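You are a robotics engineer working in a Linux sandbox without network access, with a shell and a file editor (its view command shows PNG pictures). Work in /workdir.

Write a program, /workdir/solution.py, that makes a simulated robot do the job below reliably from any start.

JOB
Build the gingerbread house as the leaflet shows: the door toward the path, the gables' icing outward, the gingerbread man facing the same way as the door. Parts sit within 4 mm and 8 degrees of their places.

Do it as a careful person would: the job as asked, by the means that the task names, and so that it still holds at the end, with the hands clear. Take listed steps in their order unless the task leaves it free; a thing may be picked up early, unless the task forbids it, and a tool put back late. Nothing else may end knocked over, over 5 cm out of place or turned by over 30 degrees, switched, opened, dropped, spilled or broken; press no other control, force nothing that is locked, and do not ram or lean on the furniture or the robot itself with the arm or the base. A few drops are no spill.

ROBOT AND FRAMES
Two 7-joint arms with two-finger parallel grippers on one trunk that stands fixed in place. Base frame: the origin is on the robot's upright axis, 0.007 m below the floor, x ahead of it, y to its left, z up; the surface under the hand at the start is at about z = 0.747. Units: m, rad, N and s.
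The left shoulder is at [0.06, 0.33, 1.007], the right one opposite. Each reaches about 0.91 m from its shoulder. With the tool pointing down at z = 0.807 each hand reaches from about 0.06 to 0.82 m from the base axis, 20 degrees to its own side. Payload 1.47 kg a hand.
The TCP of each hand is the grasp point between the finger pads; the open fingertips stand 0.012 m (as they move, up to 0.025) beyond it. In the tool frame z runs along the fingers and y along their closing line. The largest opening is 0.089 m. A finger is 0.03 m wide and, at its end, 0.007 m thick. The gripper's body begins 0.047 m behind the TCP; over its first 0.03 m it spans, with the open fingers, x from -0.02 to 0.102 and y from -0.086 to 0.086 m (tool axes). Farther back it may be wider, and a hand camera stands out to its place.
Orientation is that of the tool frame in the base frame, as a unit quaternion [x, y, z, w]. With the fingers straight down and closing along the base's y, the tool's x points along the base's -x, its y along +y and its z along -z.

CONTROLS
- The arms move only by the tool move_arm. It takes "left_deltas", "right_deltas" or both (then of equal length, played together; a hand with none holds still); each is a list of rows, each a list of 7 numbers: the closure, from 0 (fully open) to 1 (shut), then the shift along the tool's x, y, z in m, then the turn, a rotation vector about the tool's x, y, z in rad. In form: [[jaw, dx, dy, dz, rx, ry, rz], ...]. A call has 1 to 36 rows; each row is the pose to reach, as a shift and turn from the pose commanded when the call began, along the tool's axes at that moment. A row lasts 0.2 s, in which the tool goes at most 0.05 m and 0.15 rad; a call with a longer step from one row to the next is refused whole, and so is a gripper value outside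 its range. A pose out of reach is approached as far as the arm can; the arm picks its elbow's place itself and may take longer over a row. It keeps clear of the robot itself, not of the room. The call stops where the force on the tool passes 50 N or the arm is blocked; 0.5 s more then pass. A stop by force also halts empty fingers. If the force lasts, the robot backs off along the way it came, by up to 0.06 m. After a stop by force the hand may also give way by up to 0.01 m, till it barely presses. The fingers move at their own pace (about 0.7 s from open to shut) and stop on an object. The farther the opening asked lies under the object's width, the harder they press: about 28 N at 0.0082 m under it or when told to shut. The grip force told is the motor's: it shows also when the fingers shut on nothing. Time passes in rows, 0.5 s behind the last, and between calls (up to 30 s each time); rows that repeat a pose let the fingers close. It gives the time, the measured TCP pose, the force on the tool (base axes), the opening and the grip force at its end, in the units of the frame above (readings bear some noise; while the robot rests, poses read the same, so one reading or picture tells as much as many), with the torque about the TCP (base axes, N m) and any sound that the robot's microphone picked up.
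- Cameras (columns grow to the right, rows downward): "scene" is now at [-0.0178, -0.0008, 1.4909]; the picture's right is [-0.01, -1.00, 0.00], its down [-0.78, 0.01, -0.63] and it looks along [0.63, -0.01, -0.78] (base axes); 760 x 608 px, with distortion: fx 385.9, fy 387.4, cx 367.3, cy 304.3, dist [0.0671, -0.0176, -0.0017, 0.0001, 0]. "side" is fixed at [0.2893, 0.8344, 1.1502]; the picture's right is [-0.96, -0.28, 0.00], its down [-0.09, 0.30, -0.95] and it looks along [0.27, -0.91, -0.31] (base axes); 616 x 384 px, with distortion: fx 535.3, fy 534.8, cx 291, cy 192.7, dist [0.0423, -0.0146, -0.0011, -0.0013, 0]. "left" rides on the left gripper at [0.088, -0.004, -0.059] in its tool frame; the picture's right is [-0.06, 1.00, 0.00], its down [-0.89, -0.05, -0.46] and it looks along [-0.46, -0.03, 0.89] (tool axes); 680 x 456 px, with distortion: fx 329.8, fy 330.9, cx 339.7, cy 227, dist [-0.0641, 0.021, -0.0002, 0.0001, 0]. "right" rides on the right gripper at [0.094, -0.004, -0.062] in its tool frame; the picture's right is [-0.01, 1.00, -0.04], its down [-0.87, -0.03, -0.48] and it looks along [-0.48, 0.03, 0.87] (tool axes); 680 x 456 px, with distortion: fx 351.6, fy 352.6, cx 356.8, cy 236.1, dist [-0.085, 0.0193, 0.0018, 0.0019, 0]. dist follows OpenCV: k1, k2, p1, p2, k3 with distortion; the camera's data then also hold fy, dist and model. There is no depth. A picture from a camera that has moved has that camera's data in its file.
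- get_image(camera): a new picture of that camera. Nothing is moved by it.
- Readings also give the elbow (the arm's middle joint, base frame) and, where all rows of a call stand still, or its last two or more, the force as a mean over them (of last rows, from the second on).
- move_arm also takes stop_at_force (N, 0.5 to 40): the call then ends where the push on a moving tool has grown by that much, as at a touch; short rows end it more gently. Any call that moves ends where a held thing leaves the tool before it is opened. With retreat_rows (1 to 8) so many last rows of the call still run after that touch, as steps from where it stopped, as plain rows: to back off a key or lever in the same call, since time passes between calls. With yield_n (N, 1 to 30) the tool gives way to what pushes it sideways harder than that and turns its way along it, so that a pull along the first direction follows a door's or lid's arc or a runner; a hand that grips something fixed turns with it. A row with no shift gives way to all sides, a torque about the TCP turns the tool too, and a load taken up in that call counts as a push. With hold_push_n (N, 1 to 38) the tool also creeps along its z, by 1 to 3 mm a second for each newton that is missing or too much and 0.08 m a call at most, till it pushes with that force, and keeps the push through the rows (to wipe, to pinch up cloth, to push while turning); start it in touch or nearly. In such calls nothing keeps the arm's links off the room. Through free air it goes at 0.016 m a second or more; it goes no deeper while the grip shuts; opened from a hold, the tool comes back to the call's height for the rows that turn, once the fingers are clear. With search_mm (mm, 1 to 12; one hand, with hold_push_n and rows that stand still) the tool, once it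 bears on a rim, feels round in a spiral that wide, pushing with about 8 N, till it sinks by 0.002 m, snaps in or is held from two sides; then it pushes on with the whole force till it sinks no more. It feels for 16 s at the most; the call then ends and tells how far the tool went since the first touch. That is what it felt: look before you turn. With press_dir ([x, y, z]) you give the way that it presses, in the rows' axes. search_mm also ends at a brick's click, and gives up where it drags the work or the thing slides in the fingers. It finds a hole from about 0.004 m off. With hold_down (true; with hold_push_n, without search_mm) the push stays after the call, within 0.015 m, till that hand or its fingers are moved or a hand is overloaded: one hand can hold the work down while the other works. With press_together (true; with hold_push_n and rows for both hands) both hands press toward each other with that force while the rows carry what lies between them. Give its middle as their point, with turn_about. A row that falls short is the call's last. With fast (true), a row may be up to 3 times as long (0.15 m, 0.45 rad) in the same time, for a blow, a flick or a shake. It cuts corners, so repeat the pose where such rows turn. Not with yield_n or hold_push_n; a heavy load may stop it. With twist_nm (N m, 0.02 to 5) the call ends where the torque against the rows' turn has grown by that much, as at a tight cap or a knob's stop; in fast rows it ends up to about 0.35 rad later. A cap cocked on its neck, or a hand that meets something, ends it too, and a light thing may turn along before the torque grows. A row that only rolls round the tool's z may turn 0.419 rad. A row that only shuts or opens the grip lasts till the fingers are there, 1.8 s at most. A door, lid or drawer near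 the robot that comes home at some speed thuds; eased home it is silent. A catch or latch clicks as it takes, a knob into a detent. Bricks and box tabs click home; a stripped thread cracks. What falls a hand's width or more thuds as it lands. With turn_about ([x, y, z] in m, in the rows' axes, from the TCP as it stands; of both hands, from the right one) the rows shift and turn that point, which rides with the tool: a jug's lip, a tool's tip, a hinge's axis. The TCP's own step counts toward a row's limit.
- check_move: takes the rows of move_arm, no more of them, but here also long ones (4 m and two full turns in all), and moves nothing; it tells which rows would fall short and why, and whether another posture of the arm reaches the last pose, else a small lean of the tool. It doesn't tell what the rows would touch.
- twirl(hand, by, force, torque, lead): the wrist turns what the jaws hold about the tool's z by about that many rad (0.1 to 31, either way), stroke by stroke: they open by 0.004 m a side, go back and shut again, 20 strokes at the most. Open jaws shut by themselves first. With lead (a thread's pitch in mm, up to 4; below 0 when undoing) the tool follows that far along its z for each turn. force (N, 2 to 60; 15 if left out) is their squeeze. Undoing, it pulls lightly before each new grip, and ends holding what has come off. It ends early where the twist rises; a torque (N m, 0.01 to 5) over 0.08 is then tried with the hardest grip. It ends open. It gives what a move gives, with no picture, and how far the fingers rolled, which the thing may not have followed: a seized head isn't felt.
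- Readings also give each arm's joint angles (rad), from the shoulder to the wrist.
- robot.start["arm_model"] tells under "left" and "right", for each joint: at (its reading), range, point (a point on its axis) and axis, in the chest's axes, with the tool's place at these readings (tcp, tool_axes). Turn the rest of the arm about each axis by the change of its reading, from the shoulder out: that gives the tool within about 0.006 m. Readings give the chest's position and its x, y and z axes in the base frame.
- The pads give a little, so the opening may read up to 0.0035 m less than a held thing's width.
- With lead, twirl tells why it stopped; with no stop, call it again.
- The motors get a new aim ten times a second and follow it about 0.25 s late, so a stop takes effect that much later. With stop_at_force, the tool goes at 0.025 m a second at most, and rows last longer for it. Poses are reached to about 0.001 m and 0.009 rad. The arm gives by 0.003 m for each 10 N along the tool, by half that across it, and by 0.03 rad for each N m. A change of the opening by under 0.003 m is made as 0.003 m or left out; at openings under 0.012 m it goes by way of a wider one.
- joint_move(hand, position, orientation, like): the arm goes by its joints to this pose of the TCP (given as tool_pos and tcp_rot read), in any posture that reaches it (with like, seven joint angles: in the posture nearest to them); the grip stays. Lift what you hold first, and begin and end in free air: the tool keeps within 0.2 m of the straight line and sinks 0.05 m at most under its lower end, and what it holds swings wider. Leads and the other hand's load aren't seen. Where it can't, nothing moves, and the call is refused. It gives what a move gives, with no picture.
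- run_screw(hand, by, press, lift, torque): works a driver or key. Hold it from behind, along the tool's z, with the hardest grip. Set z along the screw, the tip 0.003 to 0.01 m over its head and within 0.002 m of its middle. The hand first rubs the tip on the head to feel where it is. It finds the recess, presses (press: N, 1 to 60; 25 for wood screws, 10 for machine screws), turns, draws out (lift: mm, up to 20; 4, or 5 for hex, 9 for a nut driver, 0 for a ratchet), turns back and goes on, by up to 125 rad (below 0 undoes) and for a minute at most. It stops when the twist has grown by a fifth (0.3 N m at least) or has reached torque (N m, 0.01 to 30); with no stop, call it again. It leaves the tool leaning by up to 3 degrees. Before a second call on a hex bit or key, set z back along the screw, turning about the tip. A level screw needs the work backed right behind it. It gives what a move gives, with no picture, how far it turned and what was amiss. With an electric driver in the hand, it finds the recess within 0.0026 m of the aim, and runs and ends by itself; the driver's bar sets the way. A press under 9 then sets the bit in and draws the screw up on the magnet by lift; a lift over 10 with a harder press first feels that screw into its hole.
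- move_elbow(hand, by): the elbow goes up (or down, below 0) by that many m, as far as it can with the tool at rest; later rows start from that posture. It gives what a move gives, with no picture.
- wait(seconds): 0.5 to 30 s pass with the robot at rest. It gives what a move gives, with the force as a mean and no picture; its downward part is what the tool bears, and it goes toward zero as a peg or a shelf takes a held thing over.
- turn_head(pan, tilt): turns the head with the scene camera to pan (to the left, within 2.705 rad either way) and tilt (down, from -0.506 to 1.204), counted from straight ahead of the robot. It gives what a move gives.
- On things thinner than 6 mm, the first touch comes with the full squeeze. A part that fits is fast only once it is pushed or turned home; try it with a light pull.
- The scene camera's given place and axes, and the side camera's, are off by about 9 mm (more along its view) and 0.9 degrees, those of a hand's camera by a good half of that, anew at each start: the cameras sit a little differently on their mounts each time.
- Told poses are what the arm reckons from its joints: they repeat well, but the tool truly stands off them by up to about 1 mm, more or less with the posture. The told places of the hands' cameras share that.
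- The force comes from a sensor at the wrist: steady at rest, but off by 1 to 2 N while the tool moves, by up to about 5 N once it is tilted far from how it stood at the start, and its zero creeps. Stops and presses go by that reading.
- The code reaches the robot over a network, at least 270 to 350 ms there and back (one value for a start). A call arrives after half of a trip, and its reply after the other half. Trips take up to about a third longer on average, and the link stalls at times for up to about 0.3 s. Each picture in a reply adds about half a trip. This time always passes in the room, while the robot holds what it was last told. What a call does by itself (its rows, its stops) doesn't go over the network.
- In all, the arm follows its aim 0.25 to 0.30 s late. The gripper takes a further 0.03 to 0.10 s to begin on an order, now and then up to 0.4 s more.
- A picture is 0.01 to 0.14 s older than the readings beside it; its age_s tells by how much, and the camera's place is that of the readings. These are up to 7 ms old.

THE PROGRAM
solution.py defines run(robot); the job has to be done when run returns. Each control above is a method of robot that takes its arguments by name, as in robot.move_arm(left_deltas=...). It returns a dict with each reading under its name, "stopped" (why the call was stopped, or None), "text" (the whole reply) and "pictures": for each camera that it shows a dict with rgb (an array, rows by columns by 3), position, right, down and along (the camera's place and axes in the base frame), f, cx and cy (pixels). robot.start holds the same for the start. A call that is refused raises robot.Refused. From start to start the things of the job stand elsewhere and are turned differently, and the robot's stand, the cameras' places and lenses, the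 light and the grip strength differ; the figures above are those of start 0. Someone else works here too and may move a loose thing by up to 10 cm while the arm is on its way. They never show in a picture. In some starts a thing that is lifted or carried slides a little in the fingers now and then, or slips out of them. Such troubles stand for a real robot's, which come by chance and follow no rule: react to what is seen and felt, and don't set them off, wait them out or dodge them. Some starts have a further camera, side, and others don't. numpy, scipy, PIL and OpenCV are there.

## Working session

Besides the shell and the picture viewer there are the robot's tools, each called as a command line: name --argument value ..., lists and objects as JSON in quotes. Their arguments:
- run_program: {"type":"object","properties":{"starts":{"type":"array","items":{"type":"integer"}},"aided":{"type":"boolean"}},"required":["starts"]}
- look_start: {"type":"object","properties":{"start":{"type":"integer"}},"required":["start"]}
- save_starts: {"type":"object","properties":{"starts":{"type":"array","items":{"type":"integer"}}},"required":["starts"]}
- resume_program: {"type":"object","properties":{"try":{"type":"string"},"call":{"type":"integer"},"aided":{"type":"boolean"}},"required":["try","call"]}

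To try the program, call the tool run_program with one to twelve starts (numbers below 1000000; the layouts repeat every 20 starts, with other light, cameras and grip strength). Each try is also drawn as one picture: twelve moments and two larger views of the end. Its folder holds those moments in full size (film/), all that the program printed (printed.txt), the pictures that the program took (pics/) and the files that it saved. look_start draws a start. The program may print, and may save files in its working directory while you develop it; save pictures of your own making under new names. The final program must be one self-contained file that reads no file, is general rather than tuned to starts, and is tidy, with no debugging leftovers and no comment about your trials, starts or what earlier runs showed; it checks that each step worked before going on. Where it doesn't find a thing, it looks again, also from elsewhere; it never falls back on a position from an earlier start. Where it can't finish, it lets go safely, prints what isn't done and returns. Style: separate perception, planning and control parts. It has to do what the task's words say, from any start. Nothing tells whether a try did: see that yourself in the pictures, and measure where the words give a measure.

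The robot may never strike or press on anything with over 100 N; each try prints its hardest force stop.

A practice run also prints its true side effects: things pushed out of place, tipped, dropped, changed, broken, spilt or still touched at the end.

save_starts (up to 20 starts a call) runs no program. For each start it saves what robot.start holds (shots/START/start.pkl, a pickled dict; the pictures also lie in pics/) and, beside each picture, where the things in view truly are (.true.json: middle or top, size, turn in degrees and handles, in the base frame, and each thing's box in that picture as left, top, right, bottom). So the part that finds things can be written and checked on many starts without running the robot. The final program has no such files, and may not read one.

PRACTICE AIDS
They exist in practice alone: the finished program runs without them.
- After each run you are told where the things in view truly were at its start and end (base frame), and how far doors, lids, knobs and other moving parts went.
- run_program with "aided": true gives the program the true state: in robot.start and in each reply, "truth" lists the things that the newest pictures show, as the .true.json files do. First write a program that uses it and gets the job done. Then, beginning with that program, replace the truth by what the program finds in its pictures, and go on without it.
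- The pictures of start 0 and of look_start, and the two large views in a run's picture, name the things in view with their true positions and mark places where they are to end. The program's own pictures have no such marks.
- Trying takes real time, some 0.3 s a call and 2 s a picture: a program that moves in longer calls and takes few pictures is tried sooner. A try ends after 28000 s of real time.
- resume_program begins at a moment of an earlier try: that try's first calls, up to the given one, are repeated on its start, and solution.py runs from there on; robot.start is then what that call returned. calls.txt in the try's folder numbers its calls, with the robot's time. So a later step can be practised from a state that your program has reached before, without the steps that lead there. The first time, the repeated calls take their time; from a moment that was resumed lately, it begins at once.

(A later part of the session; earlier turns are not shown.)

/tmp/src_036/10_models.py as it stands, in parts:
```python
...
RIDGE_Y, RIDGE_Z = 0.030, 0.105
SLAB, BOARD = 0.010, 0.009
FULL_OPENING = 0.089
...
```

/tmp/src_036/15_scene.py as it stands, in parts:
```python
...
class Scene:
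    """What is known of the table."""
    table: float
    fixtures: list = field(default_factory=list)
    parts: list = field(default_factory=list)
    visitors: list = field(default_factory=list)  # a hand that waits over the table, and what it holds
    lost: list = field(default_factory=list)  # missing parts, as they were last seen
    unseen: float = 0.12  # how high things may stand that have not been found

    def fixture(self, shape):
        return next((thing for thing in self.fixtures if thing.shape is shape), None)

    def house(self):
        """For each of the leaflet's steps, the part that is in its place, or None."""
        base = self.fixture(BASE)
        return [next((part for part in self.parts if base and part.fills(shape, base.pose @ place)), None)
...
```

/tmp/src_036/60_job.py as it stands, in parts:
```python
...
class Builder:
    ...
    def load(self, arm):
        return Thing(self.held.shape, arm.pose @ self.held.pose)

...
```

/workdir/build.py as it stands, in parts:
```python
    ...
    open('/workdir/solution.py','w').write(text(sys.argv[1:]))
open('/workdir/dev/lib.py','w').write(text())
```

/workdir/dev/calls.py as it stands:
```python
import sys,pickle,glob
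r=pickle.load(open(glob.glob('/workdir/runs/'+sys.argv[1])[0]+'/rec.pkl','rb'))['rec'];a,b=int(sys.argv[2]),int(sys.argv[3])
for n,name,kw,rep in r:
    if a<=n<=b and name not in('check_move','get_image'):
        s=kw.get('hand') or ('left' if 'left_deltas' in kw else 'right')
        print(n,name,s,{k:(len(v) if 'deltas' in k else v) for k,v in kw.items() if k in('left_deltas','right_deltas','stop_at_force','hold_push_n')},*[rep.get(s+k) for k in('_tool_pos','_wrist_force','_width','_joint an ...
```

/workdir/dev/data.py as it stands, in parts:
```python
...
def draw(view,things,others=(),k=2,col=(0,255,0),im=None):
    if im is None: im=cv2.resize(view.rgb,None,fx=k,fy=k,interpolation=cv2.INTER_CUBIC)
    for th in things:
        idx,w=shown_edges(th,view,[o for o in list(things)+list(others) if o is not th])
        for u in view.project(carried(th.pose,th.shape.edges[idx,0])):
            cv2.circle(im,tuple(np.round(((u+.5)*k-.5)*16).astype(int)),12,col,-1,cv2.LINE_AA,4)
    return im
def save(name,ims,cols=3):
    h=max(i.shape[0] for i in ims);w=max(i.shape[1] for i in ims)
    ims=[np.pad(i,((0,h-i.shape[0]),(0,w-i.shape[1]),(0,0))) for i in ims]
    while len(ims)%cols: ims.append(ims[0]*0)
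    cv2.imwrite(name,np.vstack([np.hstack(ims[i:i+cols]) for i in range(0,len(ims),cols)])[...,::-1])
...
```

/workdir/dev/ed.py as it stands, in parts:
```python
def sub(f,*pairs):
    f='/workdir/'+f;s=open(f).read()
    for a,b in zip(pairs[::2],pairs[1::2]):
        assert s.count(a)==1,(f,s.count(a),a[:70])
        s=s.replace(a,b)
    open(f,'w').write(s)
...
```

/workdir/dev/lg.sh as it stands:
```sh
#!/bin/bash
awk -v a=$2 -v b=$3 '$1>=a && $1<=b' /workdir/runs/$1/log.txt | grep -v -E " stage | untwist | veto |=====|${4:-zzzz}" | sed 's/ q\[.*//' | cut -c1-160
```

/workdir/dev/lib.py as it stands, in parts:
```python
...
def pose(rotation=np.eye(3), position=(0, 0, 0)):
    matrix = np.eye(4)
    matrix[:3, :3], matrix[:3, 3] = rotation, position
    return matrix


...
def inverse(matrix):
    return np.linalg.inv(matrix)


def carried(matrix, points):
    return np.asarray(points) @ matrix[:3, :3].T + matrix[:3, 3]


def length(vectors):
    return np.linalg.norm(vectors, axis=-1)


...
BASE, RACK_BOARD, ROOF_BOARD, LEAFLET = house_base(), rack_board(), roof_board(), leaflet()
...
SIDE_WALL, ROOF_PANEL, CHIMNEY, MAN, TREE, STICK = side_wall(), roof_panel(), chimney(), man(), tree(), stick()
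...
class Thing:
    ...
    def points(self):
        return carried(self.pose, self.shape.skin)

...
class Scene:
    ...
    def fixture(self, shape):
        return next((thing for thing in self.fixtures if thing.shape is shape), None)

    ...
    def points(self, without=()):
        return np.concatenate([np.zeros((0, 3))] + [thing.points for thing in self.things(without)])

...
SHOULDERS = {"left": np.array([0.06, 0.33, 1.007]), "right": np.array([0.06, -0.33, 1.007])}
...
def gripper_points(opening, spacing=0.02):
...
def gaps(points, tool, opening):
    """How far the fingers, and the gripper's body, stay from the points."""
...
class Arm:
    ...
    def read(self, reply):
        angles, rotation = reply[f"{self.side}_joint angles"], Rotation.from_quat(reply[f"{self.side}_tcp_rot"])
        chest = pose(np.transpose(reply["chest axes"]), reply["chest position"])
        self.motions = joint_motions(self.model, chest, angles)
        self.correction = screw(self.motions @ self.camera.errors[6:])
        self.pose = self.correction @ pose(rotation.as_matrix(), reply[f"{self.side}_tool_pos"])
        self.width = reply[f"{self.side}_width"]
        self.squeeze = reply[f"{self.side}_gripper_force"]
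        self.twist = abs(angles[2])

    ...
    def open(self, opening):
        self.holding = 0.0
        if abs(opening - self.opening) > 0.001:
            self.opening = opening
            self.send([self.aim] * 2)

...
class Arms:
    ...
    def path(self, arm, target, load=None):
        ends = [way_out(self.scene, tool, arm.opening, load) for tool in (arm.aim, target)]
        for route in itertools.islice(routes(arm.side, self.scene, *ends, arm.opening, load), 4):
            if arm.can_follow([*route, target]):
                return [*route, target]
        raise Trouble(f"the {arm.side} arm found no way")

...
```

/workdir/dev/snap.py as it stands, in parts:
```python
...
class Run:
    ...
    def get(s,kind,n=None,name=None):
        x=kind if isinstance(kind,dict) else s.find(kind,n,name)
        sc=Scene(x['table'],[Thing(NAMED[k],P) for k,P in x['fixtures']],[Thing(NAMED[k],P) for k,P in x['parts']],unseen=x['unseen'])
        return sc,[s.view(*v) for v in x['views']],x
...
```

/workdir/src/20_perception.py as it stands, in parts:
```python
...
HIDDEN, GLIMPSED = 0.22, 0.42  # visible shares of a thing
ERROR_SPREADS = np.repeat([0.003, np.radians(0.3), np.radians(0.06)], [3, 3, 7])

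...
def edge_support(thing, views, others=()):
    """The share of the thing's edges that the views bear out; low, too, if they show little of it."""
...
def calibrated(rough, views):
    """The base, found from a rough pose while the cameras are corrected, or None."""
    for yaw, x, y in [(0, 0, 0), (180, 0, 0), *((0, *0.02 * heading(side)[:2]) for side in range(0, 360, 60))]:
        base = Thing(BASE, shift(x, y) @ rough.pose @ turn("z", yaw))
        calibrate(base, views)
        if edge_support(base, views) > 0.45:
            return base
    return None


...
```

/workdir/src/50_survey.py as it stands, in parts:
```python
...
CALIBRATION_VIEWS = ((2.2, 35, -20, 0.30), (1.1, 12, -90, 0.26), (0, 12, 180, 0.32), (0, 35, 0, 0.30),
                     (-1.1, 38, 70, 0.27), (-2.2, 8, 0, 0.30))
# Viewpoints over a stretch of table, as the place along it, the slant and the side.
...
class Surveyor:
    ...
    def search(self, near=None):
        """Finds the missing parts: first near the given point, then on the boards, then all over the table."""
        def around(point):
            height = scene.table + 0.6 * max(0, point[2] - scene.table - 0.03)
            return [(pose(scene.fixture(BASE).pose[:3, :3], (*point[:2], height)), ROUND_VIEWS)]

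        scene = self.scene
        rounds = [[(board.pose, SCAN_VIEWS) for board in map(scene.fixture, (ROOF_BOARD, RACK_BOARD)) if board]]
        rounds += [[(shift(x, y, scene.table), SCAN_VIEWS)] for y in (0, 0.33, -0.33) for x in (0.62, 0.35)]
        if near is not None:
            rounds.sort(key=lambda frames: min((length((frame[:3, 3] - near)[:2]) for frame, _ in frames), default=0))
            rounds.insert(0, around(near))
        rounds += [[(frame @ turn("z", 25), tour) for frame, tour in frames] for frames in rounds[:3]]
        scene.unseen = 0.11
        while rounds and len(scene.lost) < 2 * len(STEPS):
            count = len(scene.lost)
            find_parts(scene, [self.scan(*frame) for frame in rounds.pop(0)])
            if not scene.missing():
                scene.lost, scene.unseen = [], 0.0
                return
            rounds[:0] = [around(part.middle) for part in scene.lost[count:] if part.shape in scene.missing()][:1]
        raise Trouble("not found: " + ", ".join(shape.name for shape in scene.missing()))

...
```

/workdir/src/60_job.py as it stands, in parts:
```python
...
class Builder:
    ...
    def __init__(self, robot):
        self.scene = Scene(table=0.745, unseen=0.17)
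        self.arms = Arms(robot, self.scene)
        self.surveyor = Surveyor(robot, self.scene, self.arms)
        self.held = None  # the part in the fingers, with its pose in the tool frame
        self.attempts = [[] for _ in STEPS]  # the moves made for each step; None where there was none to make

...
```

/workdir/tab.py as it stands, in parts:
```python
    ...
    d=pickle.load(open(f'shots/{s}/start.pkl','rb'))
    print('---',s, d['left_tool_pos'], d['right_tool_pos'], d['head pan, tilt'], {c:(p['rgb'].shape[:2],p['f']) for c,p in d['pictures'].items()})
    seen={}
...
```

```bash
cd /workdir && cat > /tmp/e.py <<'E'
import sys;sys.path.insert(0,'/workdir/dev')
from ed import *
sub('src/20_perception.py','np.radians(0.06)]','np.radians(0.09)]','''        if edge_support(base, views) > 0.45:''','''        if np.percentile([edge_support(base, [view]) for view in views], 20) > 0.4:''')
sub('src/15_scene.py','unseen: float = 0.12 ','unseen: float = TALLEST ')
sub('src/10_models.py','SLAB, BOARD = 0.010, 0.009','SLAB, BOARD, TALLEST = 0.010, 0.009, 0.11  # heights over the table')
sub('src/50_survey.py','scene.unseen = 0.11','scene.unseen = TALLEST','''                     (-1.1, 38, 70, 0.27), (-2.2, 8, 0, 0.30))''','''                     (-1.1, 38, 70, 0.27), (-2.2, 8, 0, 0.30))''')
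sub('src/60_job.py','Scene(table=0.745, unseen=0.17)','Scene(table=0.745)')
E
python3 /tmp/e.py; python3 build.py dev/trace.py; bash dev/lg.sh 036_start84 160 245 "anchor|refit"; python3 dev/calls.py 036_start84 176 184 | cut -c1-110;  bash dev/lg.sh 036_start85 408 440 ; python3 - <<'E'
import pickle,glob
for d in sorted(glob.glob('/workdir/runs/03[0-6]*')):
    try: R=pickle.load(open(d+'/rec.pkl','rb'))
    except Exception: continue
    if len(R['snaps'][0]['fixtures'])<4: print(d,[k for k,_ in R['snaps'][0]['fixtures']])
E
```

```text
160 340 plan right side wall w8 pen0.2 cost 0.9 tilt 15>15 from [484.4 224.2 789.2] 8s
167 357 close True 0.0076 22.8
171 387 carry ok [ 650.9 -168.8 860.7]
175 393 base True sh 0.38 1.10 [ 0. -0.4 0. ][0. 0. 0.2]
175 393 hand 2 1.02 [-0.2 -0.3 0.1][-0.3 0.1 0. ] tilt 0.5
179 397 base True sh 0.33 1.10 [-0. -0.2 0.1][ 0. 0. -0.1]
179 397 hand 2 1.03 [ 0. -0.1 -0. ][-0.2 0.1 0. ] tilt 0.2
182 404 base True sh 0.43 0.99 [-0.2 0.3 -0.1][ 0. -0. -0.1]
182 404 hand 2 0.80 [ 0.1 0.1 -0.1][ 0.1 -0. -0.2] tilt 0.8
183 408 TROUBLE it met something on its way in
189 434 carry ok [ 490.5 -104.3 850.1]
193 441 hand 2 0.89 [-0.1 0.1 0.1][0.1 0.1 0.3] tilt 0.1
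197 445 hand 2 0.90 [-0.1 0.2 0.6][ 0.5 -0.1 0.2] tilt 0.6
199 454 lower 0.6 err [ 0.5 -0.1 0.6][ 0.1 -0.2 0.2]
229 500 fixture house base 8 1.24 [-0.3 0.1 -0.2][ 0. 0. -0.]
229 500 scan [ 490. -105. 746.4] 8 lost []
233 510 plan right side wall w8 pen0.0 cost 0.0 tilt 0>0 from [ 489.7 -105.3 780.2] 11s
240 523 close True 0.0076 22.9
243 537 carry ok [ 652.2 -168.8 861.1]
177 move_arm right {'right_deltas': 6, 'stop_at_force': 4} [0.652, -0.1686, 0.8404] [0.3, -0.3, -0.3] 0.0076 [
180 move_arm right {'right_deltas': 15, 'stop_at_force': 4} [0.6541, -0.1023, 0.8404] [1.2, -2.8, -0.8] 0.0076
183 move_arm right {'right_deltas': 7, 'stop_at_force': 4} [0.6535, -0.1076, 0.8406] [0.0, -0.3, -0.5] 0.0076 
409 892 plan left tree w8 pen0.1 cost 0.6 tilt 30>30 from [285.7 198.7 782.1] 12s
413 898 refit tree 1 0.42 [-0. 0.6 0. ][-0. -0. -0.4] tilt 0.6
413 898 TROUBLE it is not where it was
```

```bash
cd /workdir && bash dev/lg.sh 036_start84 245 310 "anchor|refit|base"; python3 dev/calls.py 036_start84 282 299 | cut -c1-110; cat > /tmp/t8.py <<'E'
import sys;sys.path.insert(0,'/workdir/dev')
from snap import *
r=Run('036_start84');ims=[]
for x in r.snaps:
  if x['kind']=='hand' and x['name']=='side wall':
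    sc,views,x=r.get(x);print(x['n'],np.array(gaps(sc.points(),x['tool'],.008))*1e3,(inverse(sc.fixture(BASE).pose)@x['pose'])[:3,3]*1e3,KDTree(sc.points()).query(Thing(SIDE_WALL,x['pose']).points)[0].min()*1e3)
    if x['n'] in(182,):
      ims+=[v.rgb for v in views]
r=Run('036_start85');sc,views,x=r.get('refit',413);ims+=[draw(views[0],[Thing(TREE,x['pose'])],k=1,col=(255,0,255))]
save('/tmp/a.png',ims,2)
E
python3 /tmp/t8.py
```

```text
247 543 hand 2 0.97 [ 0.3 0.2 -0. ][ 0.3 0.2 -0. ] tilt 0.4
251 548 hand 2 0.95 [0.1 0.2 0.1][0.3 0. 0. ] tilt 0.3
254 554 hand 2 0.91 [-0.1 -0.2 -0.2][-0.2 -0.1 -0.2] tilt 0.3
257 559 hand 2 0.79 [-0.1 0. -0. ][ 0. -0.1 0.1] tilt 0.2
259 567 lower -0.3 err [-0.1 -0.1 -0.3][ 0.1 0. -0. ]
267 580 icing False 44.3 [44.3, -0.9]
270 588 plan left side wall w8 pen0.2 cost 0.4 tilt 15>15 from [537. 211.5 789.3] 12s
277 601 close True 0.0076 23.5
281 621 carry ok [658.3 35.6 861.1]
286 629 hand 2 0.92 [ 0.1 -0.1 0.2][-0.1 0. 0.2] tilt 0.4
290 634 hand 2 0.93 [-0. 0.1 0.1][-0. -0. 0.1] tilt 0.2
291 640 TROUBLE it met something on its way in
298 661 !! stopped in row 5 (left hand): the held thing left the tool; the commanded pose is now the measured one []
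298 661 TROUBLE the part slipped out of the fingers
283 move_arm right {'right_deltas': 25} [0.5849, -0.1511, 0.9859] [-0.8, -0.1, -1.0] 0.0196 [-0.138, 0.222, 0.
284 move_arm right {'right_deltas': 6} [0.6208, -0.1058, 0.9752] [-0.8, -0.2, -1.0] 0.0196 [-0.089, 0.377, 0.3
288 move_arm left {'left_deltas': 6, 'stop_at_force': 4} [0.66, 0.0358, 0.8407] [0.3, -0.1, -0.6] 0.0076 [0.62
291 move_arm left {'left_deltas': 15, 'stop_at_force': 4} [0.6588, -0.0262, 0.8406] [0.3, -0.3, 0.1] 0.0076 [0
293 move_arm right {'right_deltas': 25} [0.3571, -0.4305, 1.0536] [-0.4, 0.0, -0.2] 0.0196 [-0.291, -0.538, -0
294 move_arm right {'right_deltas': 6} [0.3006, -0.5004, 1.0706] [-0.4, 0.3, 0.0] 0.0196 [-0.257, -0.66, -0.25
295 move_arm left {'left_deltas': 15, 'stop_at_force': 8} [0.6604, 0.0363, 0.8402] [0.1, -0.1, -0.2] 0.0076 [0
298 move_arm left {'left_deltas': 17, 'stop_at_force': 3.5} [0.6619, 0.0383, 0.8669] [0.1, 0.0, -0.5] 0.0011 [
299 move_arm left {'left_deltas': 2} [0.6621, 0.0385, 0.8668] [0.0, -0.1, 0.2] 0.0203 [0.618, 0.663, -0.152, 1
175 [43.74 72.62] [102.21  29.76  37.56] 12.635432858113168
179 [34.05 53.45] [101.99  29.91  17.26] 11.445975398610969
182 [ 7.78 19.75] [34.86 30.31 17.14] 3.1269754758390254
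193 [1000. 1000.] [  43.42 -134.22   27.15] 36.19839598111893
197 [1000. 1000.] [  43.36 -134.28    6.96] 25.006375212292134
247 [44.   63.63] [101.71  30.4   37.14] 12.096893102456306
251 [37.16 47.09] [102.08  29.7   16.76] 10.90965553720041
254 [13.61 27.2 ] [35.1  29.68 17.23] 3.5095761935346355
257 [29.85 33.02] [46.91 29.88 16.78] 1.0005232904593402
286 [61.02 81.87] [-102.01   29.35   36.86] 11.365402324690594
290 [37.65 60.69] [-101.83   30.43   16.84] 10.759640440105008
342 [60.55 79.51] [-101.06   29.47   36.95] 11.353132064648234
346 [38.36 62.13] [-101.65   29.62   17.14] 10.3381184064203
349 [20.72 29.34] [-35.87  29.7   17.33] 3.7132244395349594
352 [22.66 21.45] [-47.88  28.81  17.12] 0.44035912252412984
```

View /tmp/a.png

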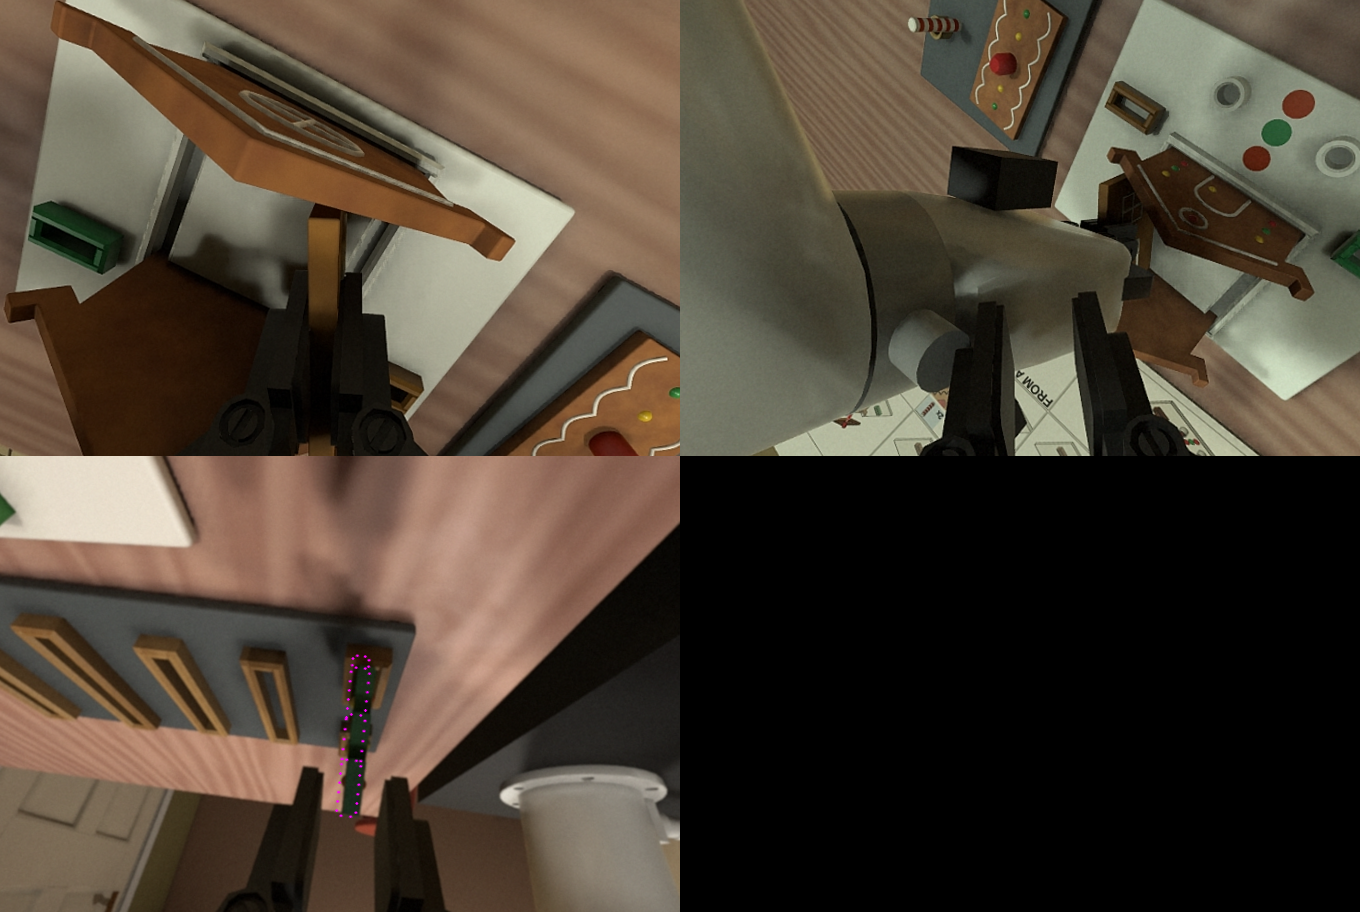

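```bash
cd /workdir && cat > /tmp/t9.py <<'E'
import sys;sys.path.insert(0,'/workdir/dev')
from snap import *
def P(e,s): return pose(Rotation.from_quat(e[s+'_tcp_rot']).as_matrix(),e[s+'_tool_pos'])
for d in sorted(glob.glob('/workdir/runs/03[46]*')):
    try: R=pickle.load(open(d+'/rec.pkl','rb'))
    except Exception: continue
    out=[]
    for n,name,kw,e in R['rec']:
        if name=='move_arm' and length(np.subtract(e['left_tool_pos'],e['right_tool_pos']))<.4:
            a,b=(carried(P(e,s),gripper_points(round(e[s+'_width'],2),.01)) for s in SHOULDERS)
            dd,i=KDTree(a).query(b);k=dd.argmin();out.append((round(dd[k]*1e3),n,(carried(inverse(P(e,'left')),a[i[k]])*1e3).round().astype(int).tolist(),(carried(inverse(P(e,'right')),b[k])*1e3).round().astype(int).tolist()))
    print(d[-7:],sorted(out)[:1],[o for o in out if d[-2:]=='84' and o[1] in(180,291)])
E
python3 /tmp/t9.py; grep -E " plan | refit .* 1 |close" runs/036_start85/log.txt | sed 's/ q\[.*//' | cut -c1-120 | grep -v -E "roof|chimney|stick" | head -30
```

```text
start69 [(5, 212, [-45, 55, -140], [-15, -45, 11])] []
start70 [(4, 192, [5, -17, 25], [4, -62, -100])] []
start71 [(15, 221, [-45, 55, -150], [-15, -45, 11])] []
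start72 [(1, 219, [-35, 55, -210], [-5, 70, -33])] []
start73 [(22, 240, [4, 62, -100], [-15, -45, 11])] []
start74 [(2, 227, [-45, 55, -150], [-15, -10, 15])] []
start75 [(2, 217, [-45, 55, -140], [-5, -52, 11])] []
start76 [(15, 218, [-45, 55, -140], [-15, -45, 11])] []
start77 [(5, 188, [110, 19, -110], [5, 45, 11])] []
start78 [(3, 190, [15, -10, 25], [4, -62, -100])] []
start80 [(6, 213, [-35, 55, -160], [-15, -52, 11])] []
start81 [(24, 120, [100, 28, -110], [-15, 45, 11])] []
start82 [(35, 167, [-45, 55, -160], [-15, -45, 11])] []
start83 [(3, 222, [-45, 55, -160], [-15, -45, -18])] []
start84 [(1, 291, [-25, 55, -180], [-15, 19, -25])] [(3, 180, [5, -17, 25], [-5, -55, -150]), (1, 291, [-25, 55, -180], [-15, 19, -25])]
start85 [(1, 223, [-5, 55, -140], [-5, -45, 11])] []
start86 [(2, 180, [-15, 10, 25], [-45, -55, -140])] []
start87 [(3, 374, [-45, 45, -130], [-5, -17, 25])] []
start88 [(7, 189, [110, -9, -110], [-15, 45, 11])] []
start89 [(1, 210, [-45, 45, -140], [-15, -52, 11])] []
start90 [(3, 174, [-5, -17, 25], [-45, -55, -120])] []
start99 [(16, 211, [45, 55, -140], [-5, 52, 11])] []
95 195 plan left door gable w8 pen0.0 cost 0.0 tilt 0>0 from [509.7 265.2 797.5] 30s
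99 204 refit door gable 1 0.97 [ 0.3 -0.4 -0. ][ 0.2 0.1 -0.1] tilt 0.2
101 206 refit door gable 1 0.85 [-0. -0.1 0. ][ 0.1 0.2 -0.1] tilt 0.3
103 211 close True 0.008 22.1
129 267 plan left window gable w8 pen0.0 cost 0.0 tilt 0>0 from [445.2 258.2 797.8] 2s
132 272 refit window gable 1 0.79 [ 0.1 -0.1 0. ][ 0.1 -0.1 -0.2] tilt 0.4
134 275 refit window gable 1 0.98 [ 0. 0.1 -0. ][ 0.1 0. -0.1] tilt 0.2
136 280 close True 0.008 23.6
158 324 plan left side wall w8 pen0.0 cost 0.0 tilt 2>0 from [386.1 251.8 779.4] 13s
161 334 refit side wall 1 0.89 [-0.2 0.3 -0. ][ 0.1 -0. -0.3] tilt 2.3
163 337 refit side wall 1 0.82 [-0.1 -0. -0. ][ 0. 0.1 -0.2] tilt 2.3
165 342 close True 0.0075 24.5
204 426 plan left side wall w8 pen0.2 cost 0.6 tilt 15>15 from [333.2 245.9 778.9] 6s
207 435 refit side wall 1 0.81 [ 0.3 1.1 -0. ][-0.3 -0. -0.5] tilt 0.3
209 438 refit side wall 1 0.92 [ 0.1 -0. -0. ][0. 0. 0.1] tilt 0.3
211 442 close True 0.008 23.6
250 529 close True 0.0185 17.3
279 594 close True 0.0187 16.3
342 720 close True 0.0265 16.5
371 801 plan right gingerbread man w8 pen0.1 cost 1.0 tilt 15>15 from [294.6 283.2 779. ] 8s
375 809 refit gingerbread man 1 0.83 [ 0. -1.3 -0. ][0.1 0. 0. ] tilt 0.4
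377 811 refit gingerbread man 1 1.02 [-0.1 0. 0. ][ 0. -0. -0.4] tilt 0.4
379 816 close True 0.0075 23.4
409 892 plan left tree w8 pen0.1 cost 0.6 tilt 30>30 from [285.7 198.7 782.1] 12s
413 898 refit tree 1 0.42 [-0. 0.6 0. ][-0. -0. -0.4] tilt 0.6
444 954 plan right tree w8 pen0.0 cost 0.9 tilt 1>0 from [283.8 198.5 782. ] 12s
447 960 refit tree 1 1.14 [-0.3 -0.2 0. ][ 0.2 -0.1 0.2] tilt 0.3
449 962 refit tree 1 1.49 [ 0. 0.1 -0. ][ 0.3 -0. -0.1] tilt 0.0
451 967 close True 0.008 22.1
504 1061 close True 0.0115 16.4
```

```bash
cd /workdir; ls; wc -l src/*.py; ls runs 2>/dev/null | tail -30
```

```text
build.py
dev
pics
runs
shots
solution.py
src
start0
tab.py
   125 src/00_geometry.py
   374 src/10_models.py
    91 src/15_scene.py
   663 src/20_perception.py
   210 src/30_paths.py
   297 src/35_grips.py
   192 src/40_control.py
   162 src/50_survey.py
   226 src/60_job.py
  2340 total
035_start49
035_start50
035_start58
035_start59
036_start80
036_start81
036_start82
036_start83
036_start84
036_start85
036_start86
036_start87
036_start88
036_start89
036_start90
036_start99
037_start40
037_start43
037_start58
037_start62
037_start86
037_start87
037_start89
037_start99
038_start43
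038_start58
038_start62
038_start87
038_start89
038_start99
```

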